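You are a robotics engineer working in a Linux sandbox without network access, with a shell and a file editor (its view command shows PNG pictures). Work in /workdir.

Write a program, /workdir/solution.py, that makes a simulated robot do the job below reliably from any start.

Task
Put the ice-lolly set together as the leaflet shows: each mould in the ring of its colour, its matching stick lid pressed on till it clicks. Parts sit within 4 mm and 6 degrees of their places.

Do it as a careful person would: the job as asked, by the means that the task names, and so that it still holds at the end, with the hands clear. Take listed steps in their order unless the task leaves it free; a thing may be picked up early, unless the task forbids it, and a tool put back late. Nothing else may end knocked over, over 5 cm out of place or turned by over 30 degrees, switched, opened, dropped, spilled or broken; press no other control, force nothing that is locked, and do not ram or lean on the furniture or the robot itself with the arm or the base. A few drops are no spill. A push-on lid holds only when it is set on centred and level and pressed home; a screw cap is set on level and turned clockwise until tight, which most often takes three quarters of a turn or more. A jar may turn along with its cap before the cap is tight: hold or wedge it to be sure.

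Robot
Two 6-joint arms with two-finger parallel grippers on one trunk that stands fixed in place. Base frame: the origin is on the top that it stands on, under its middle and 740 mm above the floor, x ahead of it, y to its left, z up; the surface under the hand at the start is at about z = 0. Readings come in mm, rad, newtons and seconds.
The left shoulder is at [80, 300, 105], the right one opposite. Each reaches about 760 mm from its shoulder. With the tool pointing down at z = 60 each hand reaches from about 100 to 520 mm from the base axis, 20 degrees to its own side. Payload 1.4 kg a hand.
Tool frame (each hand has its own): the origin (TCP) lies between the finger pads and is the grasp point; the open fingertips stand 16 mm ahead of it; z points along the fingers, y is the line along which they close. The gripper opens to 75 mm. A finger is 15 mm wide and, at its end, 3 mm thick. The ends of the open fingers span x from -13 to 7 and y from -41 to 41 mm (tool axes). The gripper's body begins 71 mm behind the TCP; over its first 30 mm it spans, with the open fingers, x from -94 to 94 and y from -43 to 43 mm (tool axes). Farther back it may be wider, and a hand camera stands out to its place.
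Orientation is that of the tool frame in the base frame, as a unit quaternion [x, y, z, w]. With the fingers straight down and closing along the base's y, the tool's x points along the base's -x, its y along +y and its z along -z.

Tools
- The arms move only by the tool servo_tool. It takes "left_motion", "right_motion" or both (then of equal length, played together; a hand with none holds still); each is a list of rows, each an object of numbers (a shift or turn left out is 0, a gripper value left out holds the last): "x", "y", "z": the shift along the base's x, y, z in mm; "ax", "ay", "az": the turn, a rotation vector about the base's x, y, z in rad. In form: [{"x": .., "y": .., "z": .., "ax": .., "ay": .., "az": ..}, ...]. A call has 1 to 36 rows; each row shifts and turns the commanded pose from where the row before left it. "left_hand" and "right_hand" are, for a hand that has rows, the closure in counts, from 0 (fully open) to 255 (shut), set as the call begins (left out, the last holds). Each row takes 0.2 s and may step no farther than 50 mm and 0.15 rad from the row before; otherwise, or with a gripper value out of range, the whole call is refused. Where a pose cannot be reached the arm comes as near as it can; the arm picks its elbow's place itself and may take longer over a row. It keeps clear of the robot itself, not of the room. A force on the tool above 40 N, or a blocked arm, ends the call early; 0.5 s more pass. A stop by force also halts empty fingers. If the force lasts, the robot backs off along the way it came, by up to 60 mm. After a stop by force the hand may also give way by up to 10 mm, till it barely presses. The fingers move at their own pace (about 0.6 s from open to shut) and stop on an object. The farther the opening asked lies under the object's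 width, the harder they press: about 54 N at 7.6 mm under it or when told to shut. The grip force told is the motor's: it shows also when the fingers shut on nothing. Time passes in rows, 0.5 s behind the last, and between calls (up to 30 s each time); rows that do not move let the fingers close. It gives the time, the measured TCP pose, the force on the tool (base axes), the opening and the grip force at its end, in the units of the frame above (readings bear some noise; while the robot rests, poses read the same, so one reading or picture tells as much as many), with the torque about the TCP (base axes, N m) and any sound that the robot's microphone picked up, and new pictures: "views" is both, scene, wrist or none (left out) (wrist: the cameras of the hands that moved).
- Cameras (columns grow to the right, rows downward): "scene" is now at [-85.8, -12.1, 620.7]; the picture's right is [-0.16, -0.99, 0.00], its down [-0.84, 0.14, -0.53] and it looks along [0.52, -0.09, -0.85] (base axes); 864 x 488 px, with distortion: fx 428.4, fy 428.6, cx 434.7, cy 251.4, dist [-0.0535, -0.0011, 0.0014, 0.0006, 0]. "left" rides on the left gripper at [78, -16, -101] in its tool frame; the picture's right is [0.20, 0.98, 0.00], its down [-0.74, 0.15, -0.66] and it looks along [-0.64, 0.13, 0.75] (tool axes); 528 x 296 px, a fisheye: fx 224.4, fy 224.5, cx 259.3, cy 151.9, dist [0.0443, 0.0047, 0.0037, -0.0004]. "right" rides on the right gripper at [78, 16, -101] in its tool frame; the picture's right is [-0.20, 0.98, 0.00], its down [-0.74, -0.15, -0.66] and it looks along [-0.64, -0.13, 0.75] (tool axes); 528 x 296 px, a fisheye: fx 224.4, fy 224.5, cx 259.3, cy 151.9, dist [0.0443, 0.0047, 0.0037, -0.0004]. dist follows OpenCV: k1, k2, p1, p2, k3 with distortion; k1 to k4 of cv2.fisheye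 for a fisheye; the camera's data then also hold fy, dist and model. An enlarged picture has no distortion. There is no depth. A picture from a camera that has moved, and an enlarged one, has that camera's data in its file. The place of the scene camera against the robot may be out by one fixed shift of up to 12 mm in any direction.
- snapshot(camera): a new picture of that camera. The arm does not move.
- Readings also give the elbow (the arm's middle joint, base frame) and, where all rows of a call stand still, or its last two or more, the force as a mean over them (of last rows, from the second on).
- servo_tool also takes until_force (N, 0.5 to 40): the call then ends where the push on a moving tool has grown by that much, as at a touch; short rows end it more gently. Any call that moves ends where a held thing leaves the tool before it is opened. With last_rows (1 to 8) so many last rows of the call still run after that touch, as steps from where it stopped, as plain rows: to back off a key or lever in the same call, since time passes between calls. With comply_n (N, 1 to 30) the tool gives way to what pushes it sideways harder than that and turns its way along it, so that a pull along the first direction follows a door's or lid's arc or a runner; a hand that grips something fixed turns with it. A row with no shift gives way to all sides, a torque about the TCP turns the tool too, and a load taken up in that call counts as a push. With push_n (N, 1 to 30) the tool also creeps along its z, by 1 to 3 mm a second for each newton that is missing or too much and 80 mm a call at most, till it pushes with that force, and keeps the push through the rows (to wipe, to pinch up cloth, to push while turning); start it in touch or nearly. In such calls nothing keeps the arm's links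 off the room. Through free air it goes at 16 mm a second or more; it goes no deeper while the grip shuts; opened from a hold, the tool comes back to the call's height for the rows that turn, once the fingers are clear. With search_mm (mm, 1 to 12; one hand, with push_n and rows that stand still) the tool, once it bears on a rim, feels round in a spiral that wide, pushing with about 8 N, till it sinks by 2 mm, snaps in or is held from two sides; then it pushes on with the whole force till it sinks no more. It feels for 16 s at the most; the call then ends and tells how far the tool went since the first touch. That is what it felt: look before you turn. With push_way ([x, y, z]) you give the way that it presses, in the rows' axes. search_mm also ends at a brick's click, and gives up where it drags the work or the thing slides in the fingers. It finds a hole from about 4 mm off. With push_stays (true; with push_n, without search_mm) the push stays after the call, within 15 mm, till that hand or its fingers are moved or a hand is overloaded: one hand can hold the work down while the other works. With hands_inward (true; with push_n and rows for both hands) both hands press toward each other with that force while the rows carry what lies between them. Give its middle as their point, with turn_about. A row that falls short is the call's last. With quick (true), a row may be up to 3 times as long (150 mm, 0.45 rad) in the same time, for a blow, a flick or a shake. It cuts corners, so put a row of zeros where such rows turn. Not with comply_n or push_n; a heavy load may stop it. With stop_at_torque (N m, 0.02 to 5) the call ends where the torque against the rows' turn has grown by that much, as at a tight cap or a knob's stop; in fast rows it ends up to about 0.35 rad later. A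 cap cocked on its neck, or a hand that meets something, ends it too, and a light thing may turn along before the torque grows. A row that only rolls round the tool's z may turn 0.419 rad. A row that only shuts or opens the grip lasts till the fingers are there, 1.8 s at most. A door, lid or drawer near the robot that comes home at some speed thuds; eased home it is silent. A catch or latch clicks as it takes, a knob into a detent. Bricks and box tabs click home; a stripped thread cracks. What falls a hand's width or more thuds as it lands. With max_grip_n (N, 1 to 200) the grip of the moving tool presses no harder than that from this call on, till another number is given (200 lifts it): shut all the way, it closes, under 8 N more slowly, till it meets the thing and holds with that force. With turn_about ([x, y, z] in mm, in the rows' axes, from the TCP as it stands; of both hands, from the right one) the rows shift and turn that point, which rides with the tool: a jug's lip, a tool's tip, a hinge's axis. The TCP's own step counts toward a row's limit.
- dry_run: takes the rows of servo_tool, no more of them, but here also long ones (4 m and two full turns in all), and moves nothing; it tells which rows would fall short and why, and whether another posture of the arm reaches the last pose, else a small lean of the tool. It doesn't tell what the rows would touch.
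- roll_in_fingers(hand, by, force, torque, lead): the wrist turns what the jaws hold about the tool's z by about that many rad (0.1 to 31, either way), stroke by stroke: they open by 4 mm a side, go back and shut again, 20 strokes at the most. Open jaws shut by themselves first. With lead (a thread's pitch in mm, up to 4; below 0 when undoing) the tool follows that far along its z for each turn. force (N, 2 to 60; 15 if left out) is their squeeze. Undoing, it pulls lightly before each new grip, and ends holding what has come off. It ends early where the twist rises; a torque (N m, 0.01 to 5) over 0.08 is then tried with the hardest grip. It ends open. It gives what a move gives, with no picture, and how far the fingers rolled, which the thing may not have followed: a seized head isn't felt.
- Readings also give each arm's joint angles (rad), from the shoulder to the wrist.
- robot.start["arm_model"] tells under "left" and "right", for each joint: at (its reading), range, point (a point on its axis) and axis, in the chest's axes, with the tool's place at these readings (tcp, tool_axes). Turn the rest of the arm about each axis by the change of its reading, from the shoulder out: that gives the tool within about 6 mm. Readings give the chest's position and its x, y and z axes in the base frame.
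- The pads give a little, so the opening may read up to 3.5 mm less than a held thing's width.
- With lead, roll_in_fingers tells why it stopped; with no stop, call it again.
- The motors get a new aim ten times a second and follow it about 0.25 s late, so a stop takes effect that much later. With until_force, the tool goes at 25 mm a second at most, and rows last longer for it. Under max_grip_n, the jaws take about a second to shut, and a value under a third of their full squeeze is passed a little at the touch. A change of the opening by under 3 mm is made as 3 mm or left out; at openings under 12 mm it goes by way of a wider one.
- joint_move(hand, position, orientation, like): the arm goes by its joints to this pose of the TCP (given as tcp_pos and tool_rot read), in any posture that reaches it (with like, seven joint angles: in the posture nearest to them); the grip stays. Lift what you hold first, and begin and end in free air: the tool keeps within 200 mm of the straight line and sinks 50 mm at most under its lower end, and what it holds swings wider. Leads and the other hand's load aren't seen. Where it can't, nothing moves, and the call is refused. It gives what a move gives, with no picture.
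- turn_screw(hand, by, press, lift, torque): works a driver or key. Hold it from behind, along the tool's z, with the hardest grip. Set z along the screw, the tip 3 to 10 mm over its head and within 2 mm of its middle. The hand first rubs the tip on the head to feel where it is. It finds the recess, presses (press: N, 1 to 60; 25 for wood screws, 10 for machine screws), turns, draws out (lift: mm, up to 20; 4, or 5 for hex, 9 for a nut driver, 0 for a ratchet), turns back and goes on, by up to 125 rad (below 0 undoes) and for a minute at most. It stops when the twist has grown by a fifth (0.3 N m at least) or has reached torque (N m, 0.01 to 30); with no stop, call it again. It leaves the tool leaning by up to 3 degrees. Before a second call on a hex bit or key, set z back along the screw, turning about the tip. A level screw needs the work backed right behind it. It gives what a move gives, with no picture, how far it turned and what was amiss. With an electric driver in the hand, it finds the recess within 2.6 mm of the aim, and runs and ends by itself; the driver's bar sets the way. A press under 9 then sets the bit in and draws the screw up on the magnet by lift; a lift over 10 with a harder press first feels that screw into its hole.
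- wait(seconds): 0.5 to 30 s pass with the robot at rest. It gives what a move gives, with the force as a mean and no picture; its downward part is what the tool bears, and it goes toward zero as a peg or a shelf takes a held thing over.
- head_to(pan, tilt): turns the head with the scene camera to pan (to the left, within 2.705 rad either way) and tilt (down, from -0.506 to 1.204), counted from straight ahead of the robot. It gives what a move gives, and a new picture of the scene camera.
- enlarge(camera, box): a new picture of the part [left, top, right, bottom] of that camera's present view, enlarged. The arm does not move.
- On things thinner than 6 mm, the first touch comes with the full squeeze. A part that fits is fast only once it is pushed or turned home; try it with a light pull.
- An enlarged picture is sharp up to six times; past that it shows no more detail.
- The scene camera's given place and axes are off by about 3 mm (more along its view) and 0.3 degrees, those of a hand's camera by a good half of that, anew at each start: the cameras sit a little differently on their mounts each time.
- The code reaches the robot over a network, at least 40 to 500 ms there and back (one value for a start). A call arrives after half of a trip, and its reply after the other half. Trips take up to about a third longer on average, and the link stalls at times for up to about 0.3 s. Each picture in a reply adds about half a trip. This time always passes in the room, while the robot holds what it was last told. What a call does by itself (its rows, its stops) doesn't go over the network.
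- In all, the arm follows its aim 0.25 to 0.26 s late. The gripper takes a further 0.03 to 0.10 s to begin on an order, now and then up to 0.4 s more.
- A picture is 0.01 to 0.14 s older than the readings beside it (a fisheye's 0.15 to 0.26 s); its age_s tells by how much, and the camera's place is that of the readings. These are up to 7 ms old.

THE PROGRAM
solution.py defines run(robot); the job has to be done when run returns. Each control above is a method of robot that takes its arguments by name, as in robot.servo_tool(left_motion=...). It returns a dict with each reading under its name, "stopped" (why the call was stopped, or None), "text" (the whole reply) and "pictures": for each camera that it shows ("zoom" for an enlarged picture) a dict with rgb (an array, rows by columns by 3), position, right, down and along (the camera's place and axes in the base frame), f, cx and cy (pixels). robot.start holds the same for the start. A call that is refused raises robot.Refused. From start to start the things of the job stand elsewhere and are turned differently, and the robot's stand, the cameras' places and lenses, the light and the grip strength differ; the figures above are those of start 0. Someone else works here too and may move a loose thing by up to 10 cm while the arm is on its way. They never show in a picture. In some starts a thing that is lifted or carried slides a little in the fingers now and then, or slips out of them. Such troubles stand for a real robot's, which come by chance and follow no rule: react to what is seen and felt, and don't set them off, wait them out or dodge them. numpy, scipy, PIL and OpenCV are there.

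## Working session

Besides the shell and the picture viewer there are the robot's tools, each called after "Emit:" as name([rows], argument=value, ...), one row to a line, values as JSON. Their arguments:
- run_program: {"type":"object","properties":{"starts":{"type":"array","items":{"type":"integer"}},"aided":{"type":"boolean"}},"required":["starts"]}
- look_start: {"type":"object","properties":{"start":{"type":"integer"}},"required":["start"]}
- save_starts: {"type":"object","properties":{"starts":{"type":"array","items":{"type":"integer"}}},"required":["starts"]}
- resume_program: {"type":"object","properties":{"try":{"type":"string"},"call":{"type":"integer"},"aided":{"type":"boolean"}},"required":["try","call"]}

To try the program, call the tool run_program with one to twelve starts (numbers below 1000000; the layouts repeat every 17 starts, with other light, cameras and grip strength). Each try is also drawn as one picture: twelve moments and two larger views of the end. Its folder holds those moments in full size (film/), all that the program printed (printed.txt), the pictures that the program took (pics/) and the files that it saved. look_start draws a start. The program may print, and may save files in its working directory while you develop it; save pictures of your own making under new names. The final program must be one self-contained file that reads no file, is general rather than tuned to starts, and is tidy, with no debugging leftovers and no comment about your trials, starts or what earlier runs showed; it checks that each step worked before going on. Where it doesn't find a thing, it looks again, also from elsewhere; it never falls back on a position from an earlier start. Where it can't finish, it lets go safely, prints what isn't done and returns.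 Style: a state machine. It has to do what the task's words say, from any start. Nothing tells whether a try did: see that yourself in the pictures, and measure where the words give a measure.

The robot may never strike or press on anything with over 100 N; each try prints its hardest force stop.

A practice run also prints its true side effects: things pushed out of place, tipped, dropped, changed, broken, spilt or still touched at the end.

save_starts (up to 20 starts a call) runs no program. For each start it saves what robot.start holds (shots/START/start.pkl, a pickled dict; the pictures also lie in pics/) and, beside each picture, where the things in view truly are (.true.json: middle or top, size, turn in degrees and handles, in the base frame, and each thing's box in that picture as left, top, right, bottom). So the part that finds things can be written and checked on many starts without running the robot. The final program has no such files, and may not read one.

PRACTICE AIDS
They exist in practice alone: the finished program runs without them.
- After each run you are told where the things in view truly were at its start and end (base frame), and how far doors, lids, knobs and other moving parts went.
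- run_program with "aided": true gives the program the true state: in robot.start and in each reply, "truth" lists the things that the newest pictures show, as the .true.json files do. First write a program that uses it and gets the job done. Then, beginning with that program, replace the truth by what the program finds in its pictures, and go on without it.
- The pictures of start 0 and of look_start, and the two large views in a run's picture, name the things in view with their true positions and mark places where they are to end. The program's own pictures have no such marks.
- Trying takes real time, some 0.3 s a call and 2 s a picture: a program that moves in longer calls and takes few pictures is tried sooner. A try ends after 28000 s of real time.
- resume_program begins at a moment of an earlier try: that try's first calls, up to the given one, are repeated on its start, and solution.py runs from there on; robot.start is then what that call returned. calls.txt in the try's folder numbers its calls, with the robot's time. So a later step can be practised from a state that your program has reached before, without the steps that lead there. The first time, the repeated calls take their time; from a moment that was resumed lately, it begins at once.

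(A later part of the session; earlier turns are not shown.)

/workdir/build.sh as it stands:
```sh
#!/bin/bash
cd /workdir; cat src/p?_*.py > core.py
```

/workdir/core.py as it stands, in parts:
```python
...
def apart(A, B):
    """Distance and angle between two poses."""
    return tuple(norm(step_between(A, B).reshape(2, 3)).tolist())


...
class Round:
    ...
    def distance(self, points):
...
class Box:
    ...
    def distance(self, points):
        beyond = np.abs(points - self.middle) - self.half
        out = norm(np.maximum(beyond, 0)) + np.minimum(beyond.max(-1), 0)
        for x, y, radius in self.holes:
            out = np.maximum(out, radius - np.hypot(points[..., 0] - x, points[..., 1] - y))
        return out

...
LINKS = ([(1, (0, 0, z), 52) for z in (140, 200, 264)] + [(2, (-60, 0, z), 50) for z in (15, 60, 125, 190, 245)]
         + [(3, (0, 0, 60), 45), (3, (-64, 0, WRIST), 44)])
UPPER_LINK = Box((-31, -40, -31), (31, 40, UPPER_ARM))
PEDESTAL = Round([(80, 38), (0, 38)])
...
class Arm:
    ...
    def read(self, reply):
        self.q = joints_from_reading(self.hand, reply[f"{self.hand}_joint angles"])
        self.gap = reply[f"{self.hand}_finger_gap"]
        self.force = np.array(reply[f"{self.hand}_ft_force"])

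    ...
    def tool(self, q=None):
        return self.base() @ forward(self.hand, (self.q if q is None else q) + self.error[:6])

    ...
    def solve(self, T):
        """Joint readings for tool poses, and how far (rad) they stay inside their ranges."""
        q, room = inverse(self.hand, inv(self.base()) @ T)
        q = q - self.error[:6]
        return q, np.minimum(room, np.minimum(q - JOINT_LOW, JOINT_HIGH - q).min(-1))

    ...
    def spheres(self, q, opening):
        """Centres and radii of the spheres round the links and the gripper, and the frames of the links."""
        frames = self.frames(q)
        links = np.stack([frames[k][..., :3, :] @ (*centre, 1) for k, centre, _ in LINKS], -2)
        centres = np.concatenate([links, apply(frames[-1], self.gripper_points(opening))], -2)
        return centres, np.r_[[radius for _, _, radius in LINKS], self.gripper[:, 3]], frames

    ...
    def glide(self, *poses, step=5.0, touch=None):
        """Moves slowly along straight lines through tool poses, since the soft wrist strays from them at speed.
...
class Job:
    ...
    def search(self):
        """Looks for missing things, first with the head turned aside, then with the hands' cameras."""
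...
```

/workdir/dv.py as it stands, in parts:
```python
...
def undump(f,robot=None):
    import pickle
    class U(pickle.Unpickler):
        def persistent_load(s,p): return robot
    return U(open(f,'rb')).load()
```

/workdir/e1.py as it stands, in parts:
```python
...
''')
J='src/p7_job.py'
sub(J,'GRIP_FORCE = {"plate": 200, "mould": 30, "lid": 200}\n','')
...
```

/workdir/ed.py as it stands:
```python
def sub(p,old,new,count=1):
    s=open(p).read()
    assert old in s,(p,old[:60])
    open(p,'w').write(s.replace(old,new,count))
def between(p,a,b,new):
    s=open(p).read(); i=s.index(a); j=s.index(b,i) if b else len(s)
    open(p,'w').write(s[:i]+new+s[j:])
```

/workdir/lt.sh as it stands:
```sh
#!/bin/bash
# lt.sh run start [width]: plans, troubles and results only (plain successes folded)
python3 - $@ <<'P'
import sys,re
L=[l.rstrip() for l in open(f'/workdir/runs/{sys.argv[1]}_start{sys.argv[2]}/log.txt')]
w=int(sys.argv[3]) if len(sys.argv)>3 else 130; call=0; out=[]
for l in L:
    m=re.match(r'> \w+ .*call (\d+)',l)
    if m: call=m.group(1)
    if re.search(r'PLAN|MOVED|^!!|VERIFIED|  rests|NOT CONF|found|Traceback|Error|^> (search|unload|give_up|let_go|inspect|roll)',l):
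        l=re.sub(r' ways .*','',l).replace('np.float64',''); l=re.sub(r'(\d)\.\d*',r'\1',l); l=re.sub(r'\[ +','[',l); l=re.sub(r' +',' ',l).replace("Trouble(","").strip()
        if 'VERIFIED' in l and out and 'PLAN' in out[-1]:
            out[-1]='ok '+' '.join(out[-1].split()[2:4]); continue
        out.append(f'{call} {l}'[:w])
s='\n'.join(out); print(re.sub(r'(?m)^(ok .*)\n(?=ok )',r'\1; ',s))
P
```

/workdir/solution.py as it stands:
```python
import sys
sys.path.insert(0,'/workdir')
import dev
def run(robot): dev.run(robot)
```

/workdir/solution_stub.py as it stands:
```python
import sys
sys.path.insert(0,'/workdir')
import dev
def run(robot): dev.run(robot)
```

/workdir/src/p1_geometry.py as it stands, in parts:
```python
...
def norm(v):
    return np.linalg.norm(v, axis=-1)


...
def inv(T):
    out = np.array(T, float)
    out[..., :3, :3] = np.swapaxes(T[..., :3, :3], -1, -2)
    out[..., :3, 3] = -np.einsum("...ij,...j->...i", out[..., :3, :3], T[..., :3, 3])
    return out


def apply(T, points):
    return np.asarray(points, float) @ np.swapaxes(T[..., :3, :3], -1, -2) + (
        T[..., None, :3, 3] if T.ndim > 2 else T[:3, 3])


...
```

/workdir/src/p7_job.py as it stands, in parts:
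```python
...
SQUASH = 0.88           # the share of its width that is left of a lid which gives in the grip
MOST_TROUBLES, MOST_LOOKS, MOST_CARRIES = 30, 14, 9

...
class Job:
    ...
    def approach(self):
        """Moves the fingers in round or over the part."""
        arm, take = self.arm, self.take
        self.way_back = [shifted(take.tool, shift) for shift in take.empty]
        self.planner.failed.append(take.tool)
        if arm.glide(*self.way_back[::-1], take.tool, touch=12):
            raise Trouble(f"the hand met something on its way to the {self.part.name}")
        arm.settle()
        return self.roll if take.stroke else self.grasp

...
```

```bash
cd /workdir && python3 - <<'E'
import glob,re
for run in sorted(glob.glob('runs/03[036]_start*')):
    plan='';gap=''
    for l in open(run+'/log.txt'):
        if 'PLAN' in l: plan=re.sub(r' ways.*','',l).strip(); plan=re.sub(r'\[.*?\]','',plan)
        if 'left the tool' in l and l.startswith('!!'): print(run[5:],plan,'gap',gap,l[:60].strip())
        m=re.search(r'gap ([\d.]+)',l)
        if m and float(m.group(1))>2: gap=m.group(1)
E
awk '/^> seat_lid orange lid call 268/,/^> carry/' runs/036_start37/log.txt | cut -c1-200 | grep -v -E "drift|PRINT|^> (check|choose)"
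```

```text
030_start12 PLAN purple mould  t1 left w42 lean 45 r0.2 to SEAT gap 40.1 !! carry Trouble('the left arm was stopped: stopped in row 1
030_start2 PLAN yellow lid  t0 right w16 lean 37 r0.4 to SEAT gap 14.5 !! carry Trouble('the right arm was stopped: stopped in row
030_start9 PLAN red mould  t1 right w42 lean 30 r0.1 to SEAT gap 40.8 !! carry Trouble('the right arm was stopped: stopped in row
030_start9 PLAN orange lid  t66 right w16 lean 38 r0.4 to SEAT gap 14.4 !! carry Trouble('the right arm was stopped: stopped in row
033_start0 PLAN yellow mould  t84 right w42 lean 75 r1.7 to SEAT gap 41.0 !! grasp Trouble('the right arm was stopped: stopped in row
033_start0 PLAN blue lid  t71 right w16 lean 68 r0.8 to SEAT gap 14.8 !! carry Trouble('the right arm was stopped: stopped in row
033_start11 PLAN yellow lid  t112 right w8 lean -60 r2.6 to  t71 gap 6.5 !! carry Trouble('the right arm was stopped: stopped in row
033_start11 PLAN orange lid  t113 right w8 lean 120 r2.6 to  t71 gap 6.5 !! carry Trouble('the right arm was stopped: stopped in row
033_start13 PLAN yellow lid  t112 right w12 lean 81 r4.5 to PINCH gap 18.4 !! grasp Trouble('the right arm was stopped: stopped in row
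036_start30 PLAN blue lid  t112 right w16 lean -75 r1.2 to  t71 gap 14.5 !! carry Trouble('the right arm was stopped: stopped in row
036_start35 PLAN orange lid  t112 right w43 lean -90 r1.3 to  t71 gap 36.9 !! carry Trouble('the right arm was stopped: stopped in row
036_start35 PLAN blue lid  t70 right w16 lean 30 r0.4 to SEAT gap 14.6 !! carry Trouble('the right arm was stopped: stopped in row
036_start39 PLAN purple lid  t112 right w8 lean -67 r1.6 to  t71 gap 6.2 !! carry Trouble('the right arm was stopped: stopped in row
> seat_lid orange lid call 268
   #269 t566.8 r bring 4  off [-1.8  0.3  1.6] 0.3d F [-0.2, -0.7, -1.3] gap 13.0
   #270 t567.8 r settle 2  off [-0.8 -1.   1.2] 0.3d F [-0.3, 0.0, -0.7] gap 13.0
   #271 t568.8 r settle 2  off [ 0.2 -1.  -1.5] 0.1d F [1.5, 1.5, 1.3] gap 13.0
   #272 t569.9 r settle 2  off [-0.3 -0.4 -1.5] 0.1d F [0.5, 0.3, -0.8] gap 13.0
  fit86 measure_hold[0] orange lid at [343.3 -46.4 154.9] t0.9 moved [ 0.4 -0.3 -0.6] 0.9d n=183 share=0.62 | vs truth [11.4  5.6 -7.1] t5
  fit87 seat_lid orange mould at [344.8 -45.7  98.6] t0.3 moved [1.6 0.  1.6] 0.3d n=94 share=0.80 | vs truth [0.7 0.5 1.1] t0
  MOVED white rack plate [352.0, -2.0, 67.0] -> [349.0, -5.0, 76.0] t 14 call 274
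   #274 t573.1 r bring 11  off [2.9 4.4 3. ] 1.5d F [0.0, -1.6, -0.8] gap 14.5
   #275 t574.1 r settle 2  off [2.9 3.4 2.8] 1.3d F [0.2, 0.1, 0.8] gap 14.5
   #276 t575.4 r settle 2  off [2.9 2.2 2.1] 1.1d F [1.7, 0.5, 0.0] gap 14.5
   #277 t576.5 r settle 2  off [2.6 2.4 1.2] 0.7d F [2.6, 1.9, 0.4] gap 14.5
   #278 t578.5 r bring 7 {'until_force': 14} off [4.2 4.4 5.2] 1.9d F [0.1, -1.1, 8.6] gap 14.5
!! seat_lid Trouble('the orange lid did not go down into its place')
> recover orange lid call 278
  MOVED white rack plate [349.0, -6.0, 76.0] -> [351.0, -1.0, 67.0] t 0 call 279
   #279 t582.2 r recover 15  off [-6.8 -5.2 -4.7] 2.5d F [-0.3, -1.0, -1.7] gap 14.5
   #280 t588.2 r sweep 27  off [-2.5 -5.  -4.7] 2.5d F [-0.1, -0.5, 0.4] gap 14.5
> carry orange lid call 281
```

```bash
cd /workdir && ./lt.sh 036 35 140 | sed -n '/^4[0-9][0-9] /,$p' | head -32; grep -B4 -A3 "^!! approach Trouble('the hand met" runs/036_start3[05]/log.txt | cut -d- -f2- | cut -c1-190 | grep -v -E "drift|PRINT"
```

```text
426 PLAN blue lid [524 -20 24] t113 left w43 lean 105 r1 to [171 -101 20] t71
445 MOVED blue stick lid [164, -90, 19] -> [155, -90, 17] t 71 call 446
447 rests blue lid [156 -89 15] t70
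450 PLAN blue lid [156 -89 15] t70 right w16 lean 30 r0 to SEAT
462 !! carry 'the right arm was stopped: stopped in row 11 (right hand): the held thing left the tool; the commanded pose is now the measure
464 found blue lid [225 -106 24] t113
475 PLAN blue lid [225 -106 24] t113 left w16 lean 120 r1 to [158 132 20] t71
479 !! approach 'the hand met something on its way to the blue lid')
492 PLAN blue lid [224 -105 25] t113 right w43 lean -67 r1 to [163 -349 20] t71
507 MOVED blue stick lid [164, -349, 21] -> [159, -367, 24] t 112 call 508
509 rests blue lid [169 -345 17] t71 unsure
511 fit146 NOT CONFIRMED blue lid [169 -345 17] t71 unsure ((900), (1815))
511 found blue lid [159 -367 24] t113
520 PLAN blue lid [159 -367 24] t113 right w16 lean 75 r1 to SEAT
525 !! approach 'the right arm was stopped: out of reach')
539 PLAN blue lid [158 -366 25] t113 right w43 lean -90 r1 to [177 -195 20] t71
559 MOVED blue stick lid [175, -193, 28] -> [186, -205, 24] t 113 call 560
561 rests blue lid [176 -188 17] t71 unsure
564 fit157 NOT CONFIRMED blue lid [176 -188 17] t71 unsure ((1398), (1134))
564 found blue lid [186 -205 24] t113
ok blue lid
606 PLAN green lid [422 -469 29] t88 right w16 lean -30 r1 to [293 -462 28] t71
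625 rests green lid [297 -457 25] t71
ok green lid
  fit95 reach[0] yellow lid at [ 134.4 -506.4   22.2] t115.6 moved [-1.  -0.4  1.2] 2.2d n=130 share=0.77 | vs truth [0.4 0.9 1.7] t112
> approach yellow lid call 319
   #320 t725.0 r approach 15 {'until_force': 12} off [-0.6  3.3  0.1] 1.0d F [0.5, 1.2, 4.3] gap 30.3 ** stopped in row 15 (right hand): the force on the tool changed by as much as was asked
runs/036_start30/log.txt:!! approach Trouble('the hand met something on its way to the yellow lid')
> recover yellow lid call 320
   #321 t726.4 r set_fingers 4 {'right_hand': 153} off [-0.3 -0.6  0.2] 0.4d F [-0.6, 0.2, 0.3] gap 30.3
-
  fit138 reach[0] blue lid at [ 222.2 -113.3   23.8] t112.3 moved [-1.   0.5  2.7] 0.3d n=128 share=0.77 | vs truth [-0.5  0.7  2.8] t112
> approach blue lid call 479
   #480 t956.4 l approach 15 {'until_force': 12} off [ 1.5  5.7 22.8] 1.0d F [0.6, -2.2, -0.3] gap 29.6 ** stopped in row 10 (left hand): the force on the tool changed by as much as was aske
runs/036_start35/log.txt:!! approach Trouble('the hand met something on its way to the blue lid')
> recover blue lid call 480
   #481 t957.8 l set_fingers 4 {'left_hand': 133} off [0.1 1.  1.9] 0.3d F [-1.0, 1.5, -0.8] gap 35.7
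```

```bash
cd /workdir && grep -h "would meet" runs/0[23]*_start*/log.txt | sed 's/.*approached//' | cut -c1-150; sed -n '/^ARM_BASE\|^UPPER_ARM\|^JOINT_LOW\|^WRIST/p' src/p1_geometry.py; sed -n '/^def link_frames/,/^def forward/p' src/p1_geometry.py; cat > t_d.py <<'E'
from bench import *
import json,re
def feats(a,q):
    c,r,fr=a.spheres(np.atleast_2d(q),40.)
    ped=PEDESTAL.distance(apply(inv(fr[0]),c))-r; up=UPPER_LINK.distance(apply(inv(fr[1]),c))-r
    sh=norm(c-fr[1][:,None,:3,3])-r; n=len(LINKS)
    return np.c_[ped[:,7:n].min(1),up[:,7:n].min(1),sh[:,7:n].min(1),ped[:,n:].min(1),up[:,n:].min(1),sh[:,n:].min(1),np.atleast_2d(q)[:,2]]
for run in sorted(glob.glob('runs/03[036]_start*')):
    L=open(run+'/log.txt').read()
    for n in re.findall(r'#(\d+) .*would meet',L):
        J=undump(f'{run}/trouble_{n}.pkl'); a=J.arm
        print(run[5:],n,a.hand,'now',a.q,feats(a,a.q)[0],'goal',feats(a,a.solve(J.take.tool)[0])[0])
F=[]
a=J.arms[1]; a.error=a.error*0
for run in sorted(glob.glob('runs/03[036]_start*')):
    q=[json.loads(l)[5] for l in open(run+'/track.txt')]; F.append(feats(a,np.array(q)))
F=np.vstack(F); print(len(F)); print(np.percentile(F,[0,0.1,0.5,2,99.5,100],axis=0))
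E
python3 t_d.py
```

```text
 as far as the arm can: row 3 (row 3: the arm would meet the robot's body; short by 6.0 mm and 0.0 rad)"]
 as far as the arm can: row 1 (row 1: the arm would meet the robot's body; short by 11.0 mm and 0.0 rad)"]
 as far as the arm can: row 7 (row 7: the arm would meet the robot's body; short by 5.0 mm and 0.0 rad)"]
 as far as the arm can: row 12 (row 12: the arm would meet the robot's body; short by 5.0 mm and 0.0 rad)"]
 as far as the arm can: row 4 (row 4: the arm would meet the robot's body; short by 4.0 mm and 0.0 rad)"]
 as far as the arm can: row 2 (row 2: the arm would meet the robot's body; short by 5.0 mm and 0.017 rad)"]
 as far as the arm can: row 13 (row 13: the arm would meet the robot's body; short by 5.0 mm and 0.0 rad)"]
ARM_BASE = {"left": np.array([60.0, 300.0, 0.0]), "right": np.array([60.0, -300.0, 0.0])}
UPPER_ARM = 264.0
WRIST = 73.6
JOINT_LOW = np.array([-2.58, -1.535, 0.035, -1.535, -1.535, -2.059])
def link_frames(hand, q):
    """Frames at the six joints and at the TCP."""
    q = np.asarray(q, float)
    frames = [shifted(spin(2, q[..., 0]), ARM_BASE[hand])]
    steps = ((SHOULDER, 1), (UPPER_ARM * EZ, 1), (FOREARM, 1), (WRIST * EZ, 0), (0 * EZ, 2))
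    for k, (offset, axis) in enumerate(steps):
        frames.append(frames[-1] @ shifted(spin(axis, q[..., k + 1]), offset))
    frames.append(frames[-1] @ pose(TOOL))
    return frames


def forward(hand, q):
036_start35 526 right now [-1.8  0.   2.4  1.3 -0.4  0.5] [148.  107.5 153.4  52.2  27.9  71.3   2.4] goal [113.7  86.7 123.1  39.7  20.7  65.    2.5]
036_start40 459 right now [ 2.2 -0.3  2.6  1.1  0.7 -1. ] [108.   74.  107.8  61.1  28.   75.1   2.6] goal [78.3 53.1 84.4 65.9 34.  89.4  2.8]
036_start40 478 right now [ 1.5 -0.6  2.7  0.9  0.1 -1.9] [105.3  66.2  98.5  61.4  30.4  77.4   2.7] goal [100.7  63.   94.9  60.6  31.1  78.5   2.7]
8101
[[ 54.6  13.4  49.1  34.   15.8  48.2   0.5]
 [ 72.9  36.6  74.5  44.6  17.5  51.3   0.6]
 [ 99.7  61.8  98.1  53.8  26.3  72.1   0.7]
 [126.5  80.6 121.2  70.5  42.   88.    0.9]
 [446.9 188.8 449.5 462.8 253.1 477.5   2.8]
 [457.4 194.9 460.5 510.4 268.1 526.8   3. ]]
```

```bash
cd /workdir && cat > /tmp/e.py <<'E'
from ed import *
p='src/p7_job.py'
sub(p,"if arm.glide(*self.way_back[::-1], take.tool, touch=12):","if arm.glide(*self.way_back[::-1], take.tool, touch=12) and apart(arm.tool(), take.tool)[0] > 4:")
sub(p,"MOST_TROUBLES, MOST_LOOKS, MOST_CARRIES = 30, 14, 9","MOST_TROUBLES, MOST_LOOKS, MOST_CARRIES = 45, 14, 15")
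E
PYTHONPATH=. python3 /tmp/e.py; ./build.sh; cp solution_stub.py solution.py; df -h /workdir | tail -1; du -sh runs
```

```text
/dev/vda        252G  8.1G   74G  10% /
6.4G	runs
```

Emit:
run_program(starts=[41,42,43,44,45,46,47,48,49,50,51,56], aided=true)

```text
start 41: the program ran to its end; ended at 1122 s after 615 calls; force stops 0; side effects: none; picture: runs/038_start41/film.png
truly, at the start (base frame, mm): steel lolly stand middle [295.0, 58.0, 34.0], turned -11.0 degrees; white rack plate middle [278.0, -221.0, 25.0], turned -174.0 degrees; green lolly mould middle [497.0, 408.0, 51.0], turned -141.0 degrees; purple lolly mould middle [485.0, 296.0, 51.0], turned -28.0 degrees; orange lolly mould middle [504.0, 50.0, 43.0], turned 59.0 degrees; yellow lolly mould middle [240.0, 381.0, 51.0], turned 180.0 degrees; red lolly mould middle [246.0, 281.0, 51.0], turned -113.0 degrees; blue lolly mould middle [330.0, 245.0, 51.0], turned -90.0 degrees; blue stick lid middle [463.0, -30.0, 24.0], turned -107.0 degrees; yellow stick lid middle [476.0, -446.0, 24.0], turned -8.0 degrees; red stick lid middle [318.0, -420.0, 32.0], turned -128.0 degrees; orange stick lid middle [439.0, -208.0, 56.0], turned -89.0 degrees; green stick lid middle [440.0, -288.0, 56.0], turned -89.0 degrees; purple stick lid middle [606.0, -534.0, 24.0], turned 64.0 degrees; left mould board middle [375.0, 325.0, 22.0], turned -90.0 degrees; right mould board middle [393.0, -288.0, 32.0], turned -89.0 degrees
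truly, at the end (base frame, mm): steel lolly stand middle [295.0, 58.0, 34.0], turned -11.0 degrees; white rack plate middle [296.0, 58.0, 67.0], turned -11.0 degrees; green lolly mould middle [225.0, 26.0, 55.0], turned 170.0 degrees; purple lolly mould middle [350.0, 1.0, 55.0], turned -80.0 degrees; orange lolly mould middle [305.0, 104.0, 55.0], turned 126.0 degrees; yellow lolly mould middle [368.0, 90.0, 55.0], turned -176.0 degrees; red lolly mould middle [241.0, 115.0, 55.0], turned -48.0 degrees; blue lolly mould middle [286.0, 12.0, 55.0], turned -86.0 degrees; blue stick lid middle [286.0, 12.0, 89.0], turned 164.0 degrees; yellow stick lid middle [368.0, 90.0, 89.0], turned 150.0 degrees; red stick lid middle [241.0, 115.0, 89.0], turned -106.0 degrees; orange stick lid middle [305.0, 104.0, 89.0], turned -46.0 degrees; green stick lid middle [225.0, 26.0, 89.0], turned -30.0 degrees; purple stick lid middle [350.0, 1.0, 89.0], turned -69.0 degrees
calls 615 undone 0 carries 19 troubles 5 real 850s cpu 66s

start 42: the program ran to its end; ended at 1606 s after 1059 calls; force stops 0; side effects: none; picture: runs/038_start42/film.png
truly, at the start (base frame, mm): steel lolly stand middle [361.0, 7.0, 34.0], turned 179.0 degrees; white rack plate middle [265.0, -237.0, 25.0], turned -93.0 degrees; green lolly mould middle [415.0, 405.0, 51.0], turned -90.0 degrees; purple lolly mould middle [511.0, 402.0, 51.0], turned 68.0 degrees; orange lolly mould middle [395.0, 186.0, 51.0], turned -150.0 degrees; yellow lolly mould middle [330.0, 405.0, 51.0], turned -90.0 degrees; red lolly mould middle [258.0, 380.0, 51.0], turned 118.0 degrees; blue lolly mould middle [619.0, 269.0, 18.0], turned -100.0 degrees; blue stick lid middle [543.0, -129.0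, 24.0], turned -30.0 degrees; yellow stick lid middle [497.0, -285.0, 56.0], turned -90.0 degrees; red stick lid middle [376.0, -439.0, 24.0], turned -102.0 degrees; orange stick lid middle [450.0, -129.0, 24.0], turned 52.0 degrees; green stick lid middle [494.0, -485.0, 24.0], turned -83.0 degrees; purple stick lid middle [422.0, -365.0, 56.0], turned -90.0 degrees; left mould board middle [375.0, 325.0, 22.0], turned -90.0 degrees; right mould board middle [375.0, -285.0, 32.0], turned -90.0 degrees
truly, at the end (base frame, mm): steel lolly stand middle [361.0, 7.0, 34.0], turned 179.0 degrees; white rack plate middle [361.0, 7.0, 67.0], turned 178.0 degrees; green lolly mould middle [426.0, 52.0, 55.0], turned -135.0 degrees; purple lolly mould middle [298.0, 55.0, 55.0], turned -7.0 degrees; orange lolly mould middle [360.0, -40.0, 55.0], turned -171.0 degrees; yellow lolly mould middle [297.0, -36.0, 55.0], turned -134.0 degrees; red lolly mould middle [422.0, -40.0, 55.0], turned 134.0 degrees; blue lolly mould middle [362.0, 52.0, 55.0], turned 16.0 degrees; blue stick lid middle [362.0, 52.0, 89.0], turned 169.0 degrees; yellow stick lid middle [297.0, -36.0, 89.0], turned -47.0 degrees; red stick lid middle [175.0, 204.0, 17.0], turned -68.0 degrees; orange stick lid middle [417.0, 153.0, 17.0], turned 158.0 degrees; green stick lid middle [426.0, 52.0, 89.0], turned 55.0 degrees; purple stick lid middle [298.0, 55.0, 89.0], turned -8.0 degrees
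calls 1059 undone 2 carries 45 troubles 28 real 1323s cpu 168s

start 43: the program ran to its end; ended at 1131 s after 513 calls; force stops 0; side effects: none; picture: runs/038_start43/film.png
truly, at the start (base frame, mm): steel lolly stand middle [303.0, -173.0, 34.0], turned -151.0 degrees; white rack plate middle [226.0, -482.0, 25.0], turned -87.0 degrees; green lolly mould middle [447.0, 206.0, 51.0], turned 13.0 degrees; purple lolly mould middle [499.0, 131.0, 51.0], turned 0.0 degrees; orange lolly mould middle [483.0, 19.0, 51.0], turned 164.0 degrees; yellow lolly mould middle [217.0, 218.0, 51.0], turned 111.0 degrees; red lolly mould middle [209.0, 74.0, 51.0], turned -18.0 degrees; blue lolly mould middle [301.0, 40.0, 51.0], turned -90.0 degrees; blue stick lid middle [471.0, -386.0, 56.0], turned -79.0 degrees; yellow stick lid middle [517.0, -624.0, 23.0], turned 0.0 degrees; red stick lid middle [501.0, -543.0, 56.0], turned -79.0 degrees; orange stick lid middle [352.0, -418.0, 32.0], turned -98.0 degrees; green stick lid middle [412.0, -478.0, 56.0], turned -79.0 degrees; purple stick lid middle [324.0, -690.0, 24.0], turned -30.0 degrees; small teal t-shirt middle [369.0, 349.0, 42.0], its own corners (two of the hem, then the upper outer ends) [[363.0, 414.0, 5.0], [372.0, 356.0, 5.0], [263.0, 313.0, 5.0], [444.0, 402.0, 5.0]], the middle of its top edge [347.0, 303.0, 12.0], 17% lying open; washing basket middle [355.0, 355.0, 45.0], turned 180.0 degrees
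truly, at the end (base frame, mm): steel lolly stand middle [303.0, -173.0, 34.0], turned -151.0 degrees; white rack plate middle [304.0, -172.0, 67.0], turned -151.0 degrees; green lolly mould middle [338.0, -100.0, 55.0], turned 19.0 degrees; purple lolly mould middle [226.0, -162.0, 55.0], turned -45.0 degrees; orange lolly mould middle [326.0, -213.0, 55.0], turned 127.0 degrees; yellow lolly mould middle [270.0, -245.0, 55.0], turned 9.0 degrees; red lolly mould middle [383.0, -182.0, 55.0], turned -54.0 degrees; blue lolly mould middle [282.0, -133.0, 55.0], turned -84.0 degrees; blue stick lid middle [282.0, -133.0, 89.0], turned -32.0 degrees; yellow stick lid middle [270.0, -245.0, 89.0], turned -86.0 degrees; red stick lid middle [383.0, -182.0, 89.0], turned -31.0 degrees; orange stick lid middle [326.0, -213.0, 89.0], turned -153.0 degrees; green stick lid middle [338.0, -100.0, 89.0], turned 1.0 degrees; purple stick lid middle [226.0, -162.0, 89.0], turned 18.0 degrees
calls 513 undone 0 carries 17 troubles 1 real 803s cpu 61s

start 44: the program ran to its end; ended at 1092 s after 535 calls; force stops 2, the hardest at 46 N; side effects: none; picture: runs/038_start44/film.png
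truly, at the start (base frame, mm): steel lolly stand middle [381.0, -77.0, 34.0], turned -90.0 degrees; white rack plate middle [293.0, -456.0, 25.0], turned 95.0 degrees; green lolly mould middle [510.0, 287.0, 51.0], turned 130.0 degrees; purple lolly mould middle [418.0, 208.0, 51.0], turned -91.0 degrees; orange lolly mould middle [517.0, 84.0, 51.0], turned 88.0 degrees; yellow lolly mould middle [228.0, 231.0, 51.0], turned 62.0 degrees; red lolly mould middle [202.0, 157.0, 43.0], turned -93.0 degrees; blue lolly mould middle [625.0, 216.0, 18.0], turned -100.0 degrees; blue stick lid middle [484.0, -303.0, 56.0], turned -82.0 degrees; yellow stick lid middle [496.0, -382.0, 56.0], turned -82.0 degrees; red stick lid middle [491.0, -595.0, 24.0], turned -5.0 degrees; orange stick lid middle [413.0, -217.0, 24.0], turned 75.0 degrees; green stick lid middle [421.0, -393.0, 56.0], turned -82.0 degrees; purple stick lid middle [507.0, -635.0, 24.0], turned 158.0 degrees; left mould board middle [378.0, 209.0, 22.0], turned -91.0 degrees; small teal t-shirt middle [369.0, 449.0, 43.0], its own corners (two of the hem, then the upper outer ends) [[363.0, 514.0, 5.0], [372.0, 456.0, 5.0], [263.0, 413.0, 5.0], [444.0, 502.0, 5.0]], the middle of its top edge [347.0, 403.0, 12.0], 16% lying open
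truly, at the end (base frame, mm): steel lolly stand middle [381.0, -77.0, 34.0], turned -90.0 degrees; white rack plate middle [381.0, -76.0, 67.0], turned -90.0 degrees; green lolly mould middle [336.0, -12.0, 55.0], turned 83.0 degrees; purple lolly mould middle [336.0, -140.0, 55.0], turned -169.0 degrees; orange lolly mould middle [427.0, -77.0, 55.0], turned 47.0 degrees; yellow lolly mould middle [426.0, -141.0, 55.0], turned 15.0 degrees; red lolly mould middle [428.0, -12.0, 55.0], turned -105.0 degrees; blue lolly mould middle [336.0, -77.0, 55.0], turned 155.0 degrees; blue stick lid middle [336.0, -77.0, 89.0], turned -36.0 degrees; yellow stick lid middle [426.0, -141.0, 89.0], turned -45.0 degrees; red stick lid middle [428.0, -12.0, 89.0], turned 32.0 degrees; orange stick lid middle [427.0, -77.0, 89.0], turned 108.0 degrees; green stick lid middle [336.0, -12.0, 89.0], turned -14.0 degrees; purple stick lid middle [336.0, -140.0, 89.0], turned 153.0 degrees
calls 535 undone 0 carries 17 troubles 3 real 825s cpu 87s

start 45: the program ran to its end; ended at 1169 s after 507 calls; force stops 0; side effects: none; picture: runs/038_start45/film.png
truly, at the start (base frame, mm): steel lolly stand middle [242.0, -74.0, 34.0], turned -75.0 degrees; white rack plate middle [244.0, -461.0, 25.0], turned 92.0 degrees; green lolly mould middle [473.0, 265.0, 51.0], turned 66.0 degrees; purple lolly mould middle [462.0, 153.0, 51.0], turned 137.0 degrees; orange lolly mould middle [383.0, 18.0, 19.0], turned 158.0 degrees; yellow lolly mould middle [173.0, 278.0, 51.0], turned 92.0 degrees; red lolly mould middle [178.0, 201.0, 51.0], turned 129.0 degrees; blue lolly mould middle [280.0, 145.0, 51.0], turned -90.0 degrees; blue stick lid middle [458.0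, -150.0, 24.0], turned 158.0 degrees; yellow stick lid middle [499.0, -639.0, 24.0], turned -79.0 degrees; red stick lid middle [443.0, -446.0, 56.0], turned -90.0 degrees; orange stick lid middle [321.0, -273.0, 32.0], turned -21.0 degrees; green stick lid middle [367.0, -366.0, 56.0], turned -90.0 degrees; purple stick lid middle [368.0, -446.0, 56.0], turned -90.0 degrees; left mould board middle [325.0, 225.0, 22.0], turned -90.0 degrees; small teal t-shirt middle [319.0, 449.0, 43.0], its own corners (two of the hem, then the upper outer ends) [[313.0, 514.0, 5.0], [322.0, 456.0, 5.0], [213.0, 413.0, 5.0], [394.0, 502.0, 5.0]], the middle of its top edge [297.0, 403.0, 12.0], 16% lying open
truly, at the end (base frame, mm): steel lolly stand middle [242.0, -74.0, 34.0], turned -75.0 degrees; white rack plate middle [242.0, -74.0, 67.0], turned -75.0 degrees; green lolly mould middle [183.0, -24.0, 55.0], turned 0.0 degrees; purple lolly mould middle [215.0, -148.0, 55.0], turned 81.0 degrees; orange lolly mould middle [287.0, -62.0, 55.0], turned -34.0 degrees; yellow lolly mould middle [303.0, -124.0, 55.0], turned 60.0 degrees; red lolly mould middle [271.0, 0.0, 55.0], turned 103.0 degrees; blue lolly mould middle [197.0, -85.0, 55.0], turned -120.0 degrees; blue stick lid middle [197.0, -85.0, 89.0], turned -65.0 degrees; yellow stick lid middle [303.0, -124.0, 89.0], turned 66.0 degrees; red stick lid middle [271.0, 0.0, 89.0], turned 1.0 degrees; orange stick lid middle [287.0, -62.0, 89.0], turned -86.0 degrees; green stick lid middle [183.0, -24.0, 89.0], turned 1.0 degrees; purple stick lid middle [215.0, -148.0, 89.0], turned -48.0 degrees
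calls 507 undone 0 carries 18 troubles 0 real 797s cpu 59s

start 46: the program ran to its end; ended at 1246 s after 601 calls; force stops 0; side effects: none; picture: runs/038_start46/film.png
truly, at the start (base frame, mm): steel lolly stand middle [345.0, -80.0, 34.0], turned -90.0 degrees; white rack plate middle [256.0, -379.0, 25.0], turned 84.0 degrees; green lolly mould middle [415.0, 305.0, 51.0], turned -90.0 degrees; purple lolly mould middle [518.0, 199.0, 51.0], turned 50.0 degrees; orange lolly mould middle [492.0, 67.0, 43.0], turned 174.0 degrees; yellow lolly mould middle [269.0, 308.0, 51.0], turned 119.0 degrees; red lolly mould middle [265.0, 199.0, 51.0], turned -87.0 degrees; blue lolly mould middle [330.0, 145.0, 51.0], turned -90.0 degrees; blue stick lid middle [437.0, -198.0, 24.0], turned 158.0 degrees; yellow stick lid middle [255.0, -610.0, 24.0], turned -100.0 degrees; red stick lid middle [704.0, -522.0, 24.0], turned -65.0 degrees; orange stick lid middle [490.0, -110.0, 24.0], turned -109.0 degrees; green stick lid middle [384.0, -629.0, 24.0], turned 145.0 degrees; purple stick lid middle [422.0, -465.0, 56.0], turned -90.0 degrees; left mould board middle [375.0, 225.0, 22.0], turned -90.0 degrees; right mould board middle [375.0, -385.0, 32.0], turned -90.0 degrees
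truly, at the end (base frame, mm): steel lolly stand middle [345.0, -80.0, 34.0], turned -90.0 degrees; white rack plate middle [346.0, -80.0, 67.0], turned -90.0 degrees; green lolly mould middle [301.0, -16.0, 55.0], turned -145.0 degrees; purple lolly mould middle [300.0, -144.0, 55.0], turned 15.0 degrees; orange lolly mould middle [392.0, -80.0, 55.0], turned 153.0 degrees; yellow lolly mould middle [392.0, -144.0, 55.0], turned 6.0 degrees; red lolly mould middle [391.0, -16.0, 55.0], turned -70.0 degrees; blue lolly mould middle [300.0, -81.0, 55.0], turned 177.0 degrees; blue stick lid middle [300.0, -81.0, 89.0], turned -19.0 degrees; yellow stick lid middle [392.0, -144.0, 89.0], turned 36.0 degrees; red stick lid middle [391.0, -16.0, 89.0], turned 3.0 degrees; orange stick lid middle [392.0, -80.0, 89.0], turned 174.0 degrees; green stick lid middle [301.0, -16.0, 89.0], turned -130.0 degrees; purple stick lid middle [300.0, -144.0, 89.0], turned -18.0 degrees
calls 601 undone 0 carries 21 troubles 3 real 907s cpu 84s

start 47: the program ran to its end; ended at 1076 s after 549 calls; force stops 0; side effects: none; picture: runs/038_start47/film.png
truly, at the start (base frame, mm): steel lolly stand middle [326.0, 43.0, 34.0], turned 178.0 degrees; white rack plate middle [235.0, -321.0, 25.0], turned -99.0 degrees; green lolly mould middle [468.0, 426.0, 51.0], turned 84.0 degrees; purple lolly mould middle [489.0, 337.0, 51.0], turned -72.0 degrees; orange lolly mould middle [499.0, 78.0, 43.0], turned -37.0 degrees; yellow lolly mould middle [276.0, 425.0, 51.0], turned 176.0 degrees; red lolly mould middle [254.0, 342.0, 51.0], turned -24.0 degrees; blue lolly mould middle [315.0, 136.0, 25.0], turned 127.0 degrees; blue stick lid middle [498.0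, -104.0, 24.0], turned -131.0 degrees; yellow stick lid middle [418.0, -324.0, 32.0], turned -131.0 degrees; red stick lid middle [493.0, -397.0, 56.0], turned -94.0 degrees; orange stick lid middle [374.0, -185.0, 32.0], turned 92.0 degrees; green stick lid middle [357.0, -392.0, 32.0], turned -71.0 degrees; purple stick lid middle [418.0, -392.0, 56.0], turned -94.0 degrees; right mould board middle [377.0, -309.0, 32.0], turned -94.0 degrees; left mould board middle [375.0, 325.0, 22.0], turned -90.0 degrees
truly, at the end (base frame, mm): steel lolly stand middle [326.0, 43.0, 34.0], turned 178.0 degrees; white rack plate middle [326.0, 44.0, 67.0], turned 178.0 degrees; green lolly mould middle [392.0, 88.0, 55.0], turned 11.0 degrees; purple lolly mould middle [264.0, 90.0, 55.0], turned -137.0 degrees; orange lolly mould middle [324.0, -2.0, 55.0], turned -48.0 degrees; yellow lolly mould middle [261.0, 0.0, 55.0], turned 43.0 degrees; red lolly mould middle [390.0, -4.0, 55.0], turned -17.0 degrees; blue lolly mould middle [327.0, 90.0, 55.0], turned 180.0 degrees; blue stick lid middle [327.0, 90.0, 89.0], turned -134.0 degrees; yellow stick lid middle [261.0, 0.0, 89.0], turned -112.0 degrees; red stick lid middle [390.0, -4.0, 89.0], turned -35.0 degrees; orange stick lid middle [324.0, -2.0, 89.0], turned -69.0 degrees; green stick lid middle [392.0, 88.0, 89.0], turned -147.0 degrees; purple stick lid middle [264.0, 90.0, 89.0], turned -32.0 degrees
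calls 549 undone 0 carries 19 troubles 0 real 830s cpu 105s

start 48: the program ran to its end; ended at 1160 s after 557 calls; force stops 0; side effects: none; picture: runs/038_start48/film.png
truly, at the start (base frame, mm): steel lolly stand middle [270.0, -52.0, 34.0], turned -87.0 degrees; white rack plate middle [222.0, -385.0, 25.0], turned 99.0 degrees; green lolly mould middle [469.0, 308.0, 51.0], turned -39.0 degrees; purple lolly mould middle [458.0, 386.0, 51.0], turned -33.0 degrees; orange lolly mould middle [476.0, 109.0, 43.0], turned -160.0 degrees; yellow lolly mould middle [217.0, 326.0, 51.0], turned -152.0 degrees; red lolly mould middle [218.0, 243.0, 51.0], turned -179.0 degrees; blue lolly mould middle [427.0, 241.0, 51.0], turned -12.0 degrees; blue stick lid middle [450.0, 40.0, 24.0], turned 53.0 degrees; yellow stick lid middle [476.0, -578.0, 24.0], turned 148.0 degrees; red stick lid middle [369.0, -540.0, 24.0], turned -107.0 degrees; orange stick lid middle [444.0, -160.0, 24.0], turned -161.0 degrees; green stick lid middle [372.0, -335.0, 56.0], turned -90.0 degrees; purple stick lid middle [372.0, -415.0, 56.0], turned -90.0 degrees; left mould board middle [325.0, 275.0, 22.0], turned -90.0 degrees; right mould board middle [325.0, -335.0, 32.0], turned -90.0 degrees
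truly, at the end (base frame, mm): steel lolly stand middle [270.0, -52.0, 34.0], turned -87.0 degrees; white rack plate middle [271.0, -53.0, 67.0], turned -87.0 degrees; green lolly mould middle [223.0, 8.0, 55.0], turned -102.0 degrees; purple lolly mould middle [230.0, -119.0, 55.0], turned 175.0 degrees; orange lolly mould middle [318.0, -49.0, 55.0], turned 171.0 degrees; yellow lolly mould middle [321.0, -113.0, 55.0], turned 84.0 degrees; red lolly mould middle [314.0, 15.0, 55.0], turned -162.0 degrees; blue lolly mould middle [226.0, -56.0, 55.0], turned -119.0 degrees; blue stick lid middle [226.0, -56.0, 89.0], turned 135.0 degrees; yellow stick lid middle [321.0, -113.0, 89.0], turned 119.0 degrees; red stick lid middle [314.0, 15.0, 89.0], turned -63.0 degrees; orange stick lid middle [318.0, -49.0, 89.0], turned -112.0 degrees; green stick lid middle [223.0, 8.0, 89.0], turned -18.0 degrees; purple stick lid middle [230.0, -119.0, 89.0], turned -46.0 degrees
calls 557 undone 0 carries 19 troubles 3 real 831s cpu 63s

start 49: the program ran to its end; ended at 979 s after 455 calls; force stops 0; side effects: none; picture: runs/038_start49/film.png
truly, at the start (base frame, mm): steel lolly stand middle [316.0, 36.0, 34.0], turned 0.0 degrees; white rack plate middle [295.0, -268.0, 25.0], turned -85.0 degrees; green lolly mould middle [476.0, 373.0, 51.0], turned 78.0 degrees; purple lolly mould middle [415.0, 325.0, 51.0], turned -90.0 degrees; orange lolly mould middle [385.0, 133.0, 24.0], turned 20.0 degrees; yellow lolly mould middle [270.0, 432.0, 51.0], turned 145.0 degrees; red lolly mould middle [248.0, 349.0, 51.0], turned 66.0 degrees; blue lolly mould middle [478.0, 264.0, 51.0], turned -86.0 degrees; blue stick lid middle [492.0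, -16.0, 24.0], turned 119.0 degrees; yellow stick lid middle [492.0, -251.0, 56.0], turned -85.0 degrees; red stick lid middle [565.0, -367.0, 24.0], turned -6.0 degrees; orange stick lid middle [410.0, -178.0, 56.0], turned -85.0 degrees; green stick lid middle [417.0, -258.0, 56.0], turned -85.0 degrees; purple stick lid middle [424.0, -337.0, 56.0], turned -85.0 degrees; right mould board middle [370.0, -262.0, 32.0], turned -85.0 degrees; left mould board middle [375.0, 325.0, 22.0], turned -90.0 degrees
truly, at the end (base frame, mm): steel lolly stand middle [316.0, 36.0, 34.0], turned 0.0 degrees; white rack plate middle [317.0, 37.0, 67.0], turned 0.0 degrees; green lolly mould middle [253.0, -9.0, 55.0], turned 50.0 degrees; purple lolly mould middle [381.0, -8.0, 55.0], turned -131.0 degrees; orange lolly mould middle [318.0, 83.0, 55.0], turned 154.0 degrees; yellow lolly mould middle [381.0, 83.0, 55.0], turned 25.0 degrees; red lolly mould middle [253.0, 83.0, 55.0], turned -29.0 degrees; blue lolly mould middle [316.0, -9.0, 55.0], turned -116.0 degrees; blue stick lid middle [316.0, -9.0, 89.0], turned -80.0 degrees; yellow stick lid middle [381.0, 83.0, 89.0], turned -45.0 degrees; red stick lid middle [253.0, 83.0, 89.0], turned -58.0 degrees; orange stick lid middle [318.0, 83.0, 89.0], turned -46.0 degrees; green stick lid middle [253.0, -9.0, 89.0], turned -31.0 degrees; purple stick lid middle [381.0, -8.0, 89.0], turned -28.0 degrees
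calls 455 undone 0 carries 17 troubles 0 real 699s cpu 57s

start 50: the program ran to its end; ended at 1147 s after 544 calls; force stops 0; side effects: none; picture: runs/038_start50/film.png
truly, at the start (base frame, mm): steel lolly stand middle [381.0, 9.0, 34.0], turned 158.0 degrees; white rack plate middle [246.0, -279.0, 25.0], turned 177.0 degrees; green lolly mould middle [524.0, 263.0, 51.0], turned -9.0 degrees; purple lolly mould middle [516.0, 344.0, 51.0], turned 136.0 degrees; orange lolly mould middle [474.0, 191.0, 51.0], turned 89.0 degrees; yellow lolly mould middle [280.0, 404.0, 51.0], turned -162.0 degrees; red lolly mould middle [235.0, 293.0, 51.0], turned -70.0 degrees; blue lolly mould middle [324.0, 231.0, 51.0], turned -95.0 degrees; blue stick lid middle [497.0, -205.0, 56.0], turned -90.0 degrees; yellow stick lid middle [497.0, -285.0, 56.0], turned -90.0 degrees; red stick lid middle [559.0, -394.0, 24.0], turned -3.0 degrees; orange stick lid middle [373.0, -159.0, 32.0], turned -141.0 degrees; green stick lid middle [390.0, -373.0, 32.0], turned -27.0 degrees; purple stick lid middle [474.0, -445.0, 24.0], turned -37.0 degrees; right mould board middle [375.0, -285.0, 32.0], turned -90.0 degrees; left mould board middle [375.0, 307.0, 22.0], turned -95.0 degrees
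truly, at the end (base frame, mm): steel lolly stand middle [381.0, 9.0, 34.0], turned 158.0 degrees; white rack plate middle [382.0, 9.0, 67.0], turned 158.0 degrees; green lolly mould middle [459.0, 27.0, 55.0], turned -34.0 degrees; purple lolly mould middle [341.0, 76.0, 55.0], turned 88.0 degrees; orange lolly mould middle [365.0, -34.0, 55.0], turned 47.0 degrees; yellow lolly mould middle [306.0, -10.0, 55.0], turned 79.0 degrees; red lolly mould middle [425.0, -58.0, 55.0], turned -42.0 degrees; blue lolly mould middle [399.0, 51.0, 55.0], turned -100.0 degrees; blue stick lid middle [400.0, 51.0, 89.0], turned -37.0 degrees; yellow stick lid middle [306.0, -10.0, 89.0], turned -37.0 degrees; red stick lid middle [425.0, -58.0, 89.0], turned 170.0 degrees; orange stick lid middle [365.0, -34.0, 89.0], turned -176.0 degrees; green stick lid middle [459.0, 27.0, 89.0], turned 42.0 degrees; purple stick lid middle [340.0, 76.0, 89.0], turned -138.0 degrees
calls 544 undone 0 carries 19 troubles 0 real 827s cpu 72s

start 51: the program ran to its end; ended at 1154 s after 527 calls; force stops 0; side effects: none; picture: runs/038_start51/film.png
truly, at the start (base frame, mm): steel lolly stand middle [353.0, -59.0, 34.0], turned 92.0 degrees; white rack plate middle [246.0, -367.0, 25.0], turned -111.0 degrees; green lolly mould middle [490.0, 233.0, 51.0], turned -99.0 degrees; purple lolly mould middle [415.0, 225.0, 51.0], turned -90.0 degrees; orange lolly mould middle [503.0, 124.0, 51.0], turned 50.0 degrees; yellow lolly mould middle [131.0, 140.0, 19.0], turned 90.0 degrees; red lolly mould middle [245.0, 219.0, 51.0], turned 163.0 degrees; blue lolly mould middle [498.0, 307.0, 51.0], turned -89.0 degrees; blue stick lid middle [526.0, -132.0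, 24.0], turned -152.0 degrees; yellow stick lid middle [555.0, -363.0, 24.0], turned -26.0 degrees; red stick lid middle [441.0, -552.0, 24.0], turned -120.0 degrees; orange stick lid middle [414.0, -301.0, 56.0], turned -85.0 degrees; green stick lid middle [421.0, -381.0, 56.0], turned -85.0 degrees; purple stick lid middle [429.0, -460.0, 56.0], turned -85.0 degrees; left mould board middle [375.0, 225.0, 22.0], turned -90.0 degrees; small teal t-shirt middle [369.0, 449.0, 43.0], its own corners (two of the hem, then the upper outer ends) [[363.0, 514.0, 5.0], [372.0, 456.0, 5.0], [263.0, 413.0, 5.0], [444.0, 502.0, 5.0]], the middle of its top edge [347.0, 403.0, 12.0], 16% lying open
truly, at the end (base frame, mm): steel lolly stand middle [353.0, -59.0, 34.0], turned 92.0 degrees; white rack plate middle [353.0, -59.0, 67.0], turned 92.0 degrees; green lolly mould middle [402.0, -120.0, 55.0], turned -101.0 degrees; purple lolly mould middle [397.0, 7.0, 55.0], turned -103.0 degrees; orange lolly mould middle [308.0, -60.0, 55.0], turned 20.0 degrees; yellow lolly mould middle [304.0, 3.0, 55.0], turned -47.0 degrees; red lolly mould middle [309.0, -125.0, 55.0], turned -174.0 degrees; blue lolly mould middle [399.0, -56.0, 55.0], turned -155.0 degrees; blue stick lid middle [399.0, -56.0, 89.0], turned -13.0 degrees; yellow stick lid middle [304.0, 3.0, 89.0], turned -137.0 degrees; red stick lid middle [309.0, -125.0, 89.0], turned 50.0 degrees; orange stick lid middle [308.0, -60.0, 89.0], turned -30.0 degrees; green stick lid middle [402.0, -120.0, 89.0], turned -30.0 degrees; purple stick lid middle [397.0, 7.0, 89.0], turned -13.0 degrees
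calls 527 undone 0 carries 18 troubles 0 real 797s cpu 60s

start 56: the program ran to its end; ended at 1119 s after 712 calls; force stops 0; side effects: none; picture: runs/038_start56/film.png
truly, at the start (base frame, mm): steel lolly stand middle [373.0, -196.0, 34.0], turned 173.0 degrees; white rack plate middle [242.0, -512.0, 25.0], turned 167.0 degrees; green lolly mould middle [415.0, 205.0, 51.0], turned -90.0 degrees; purple lolly mould middle [415.0, 125.0, 51.0], turned -90.0 degrees; orange lolly mould middle [428.0, -88.0, 23.0], turned -16.0 degrees; yellow lolly mould middle [238.0, 176.0, 51.0], turned -16.0 degrees; red lolly mould middle [206.0, 91.0, 43.0], turned 131.0 degrees; blue lolly mould middle [481.0, 103.0, 51.0], turned -148.0 degrees; blue stick lid middle [497.0, -405.0, 56.0], turned -90.0 degrees; yellow stick lid middle [497.0, -485.0, 56.0], turned -90.0 degrees; red stick lid middle [545.0, -653.0, 24.0], turned -96.0 degrees; orange stick lid middle [514.0, -221.0, 17.0], turned -157.0 degrees; green stick lid middle [422.0, -485.0, 56.0], turned -90.0 degrees; purple stick lid middle [414.0, -651.0, 24.0], turned -130.0 degrees; small teal t-shirt middle [369.0, 349.0, 42.0], its own corners (two of the hem, then the upper outer ends) [[363.0, 414.0, 5.0], [372.0, 356.0, 5.0], [263.0, 313.0, 5.0], [444.0, 402.0, 5.0]], the middle of its top edge [347.0, 303.0, 12.0], 17% lying open; washing basket middle [355.0, 355.0, 45.0], turned 180.0 degrees
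truly, at the end (base frame, mm): steel lolly stand middle [373.0, -196.0, 34.0], turned 173.0 degrees; white rack plate middle [374.0, -196.0, 67.0], turned 174.0 degrees; green lolly mould middle [443.0, -157.0, 55.0], turned -122.0 degrees; purple lolly mould middle [315.0, -143.0, 55.0], turned -112.0 degrees; orange lolly mould middle [370.0, -243.0, 55.0], turned 69.0 degrees; yellow lolly mould middle [304.0, -234.0, 55.0], turned -104.0 degrees; red lolly mould middle [432.0, -249.0, 55.0], turned 70.0 degrees; blue lolly mould middle [379.0, -150.0, 55.0], turned -169.0 degrees; blue stick lid middle [379.0, -150.0, 89.0], turned -55.0 degrees; yellow stick lid middle [304.0, -234.0, 89.0], turned -83.0 degrees; red stick lid middle [432.0, -249.0, 89.0], turned 166.0 degrees; orange stick lid middle [370.0, -243.0, 89.0], turned -172.0 degrees; green stick lid middle [443.0, -157.0, 89.0], turned -43.0 degrees; purple stick lid middle [315.0, -143.0, 89.0], turned 104.0 degrees
calls 712 undone 0 carries 18 troubles 2 real 996s cpu 116s
```

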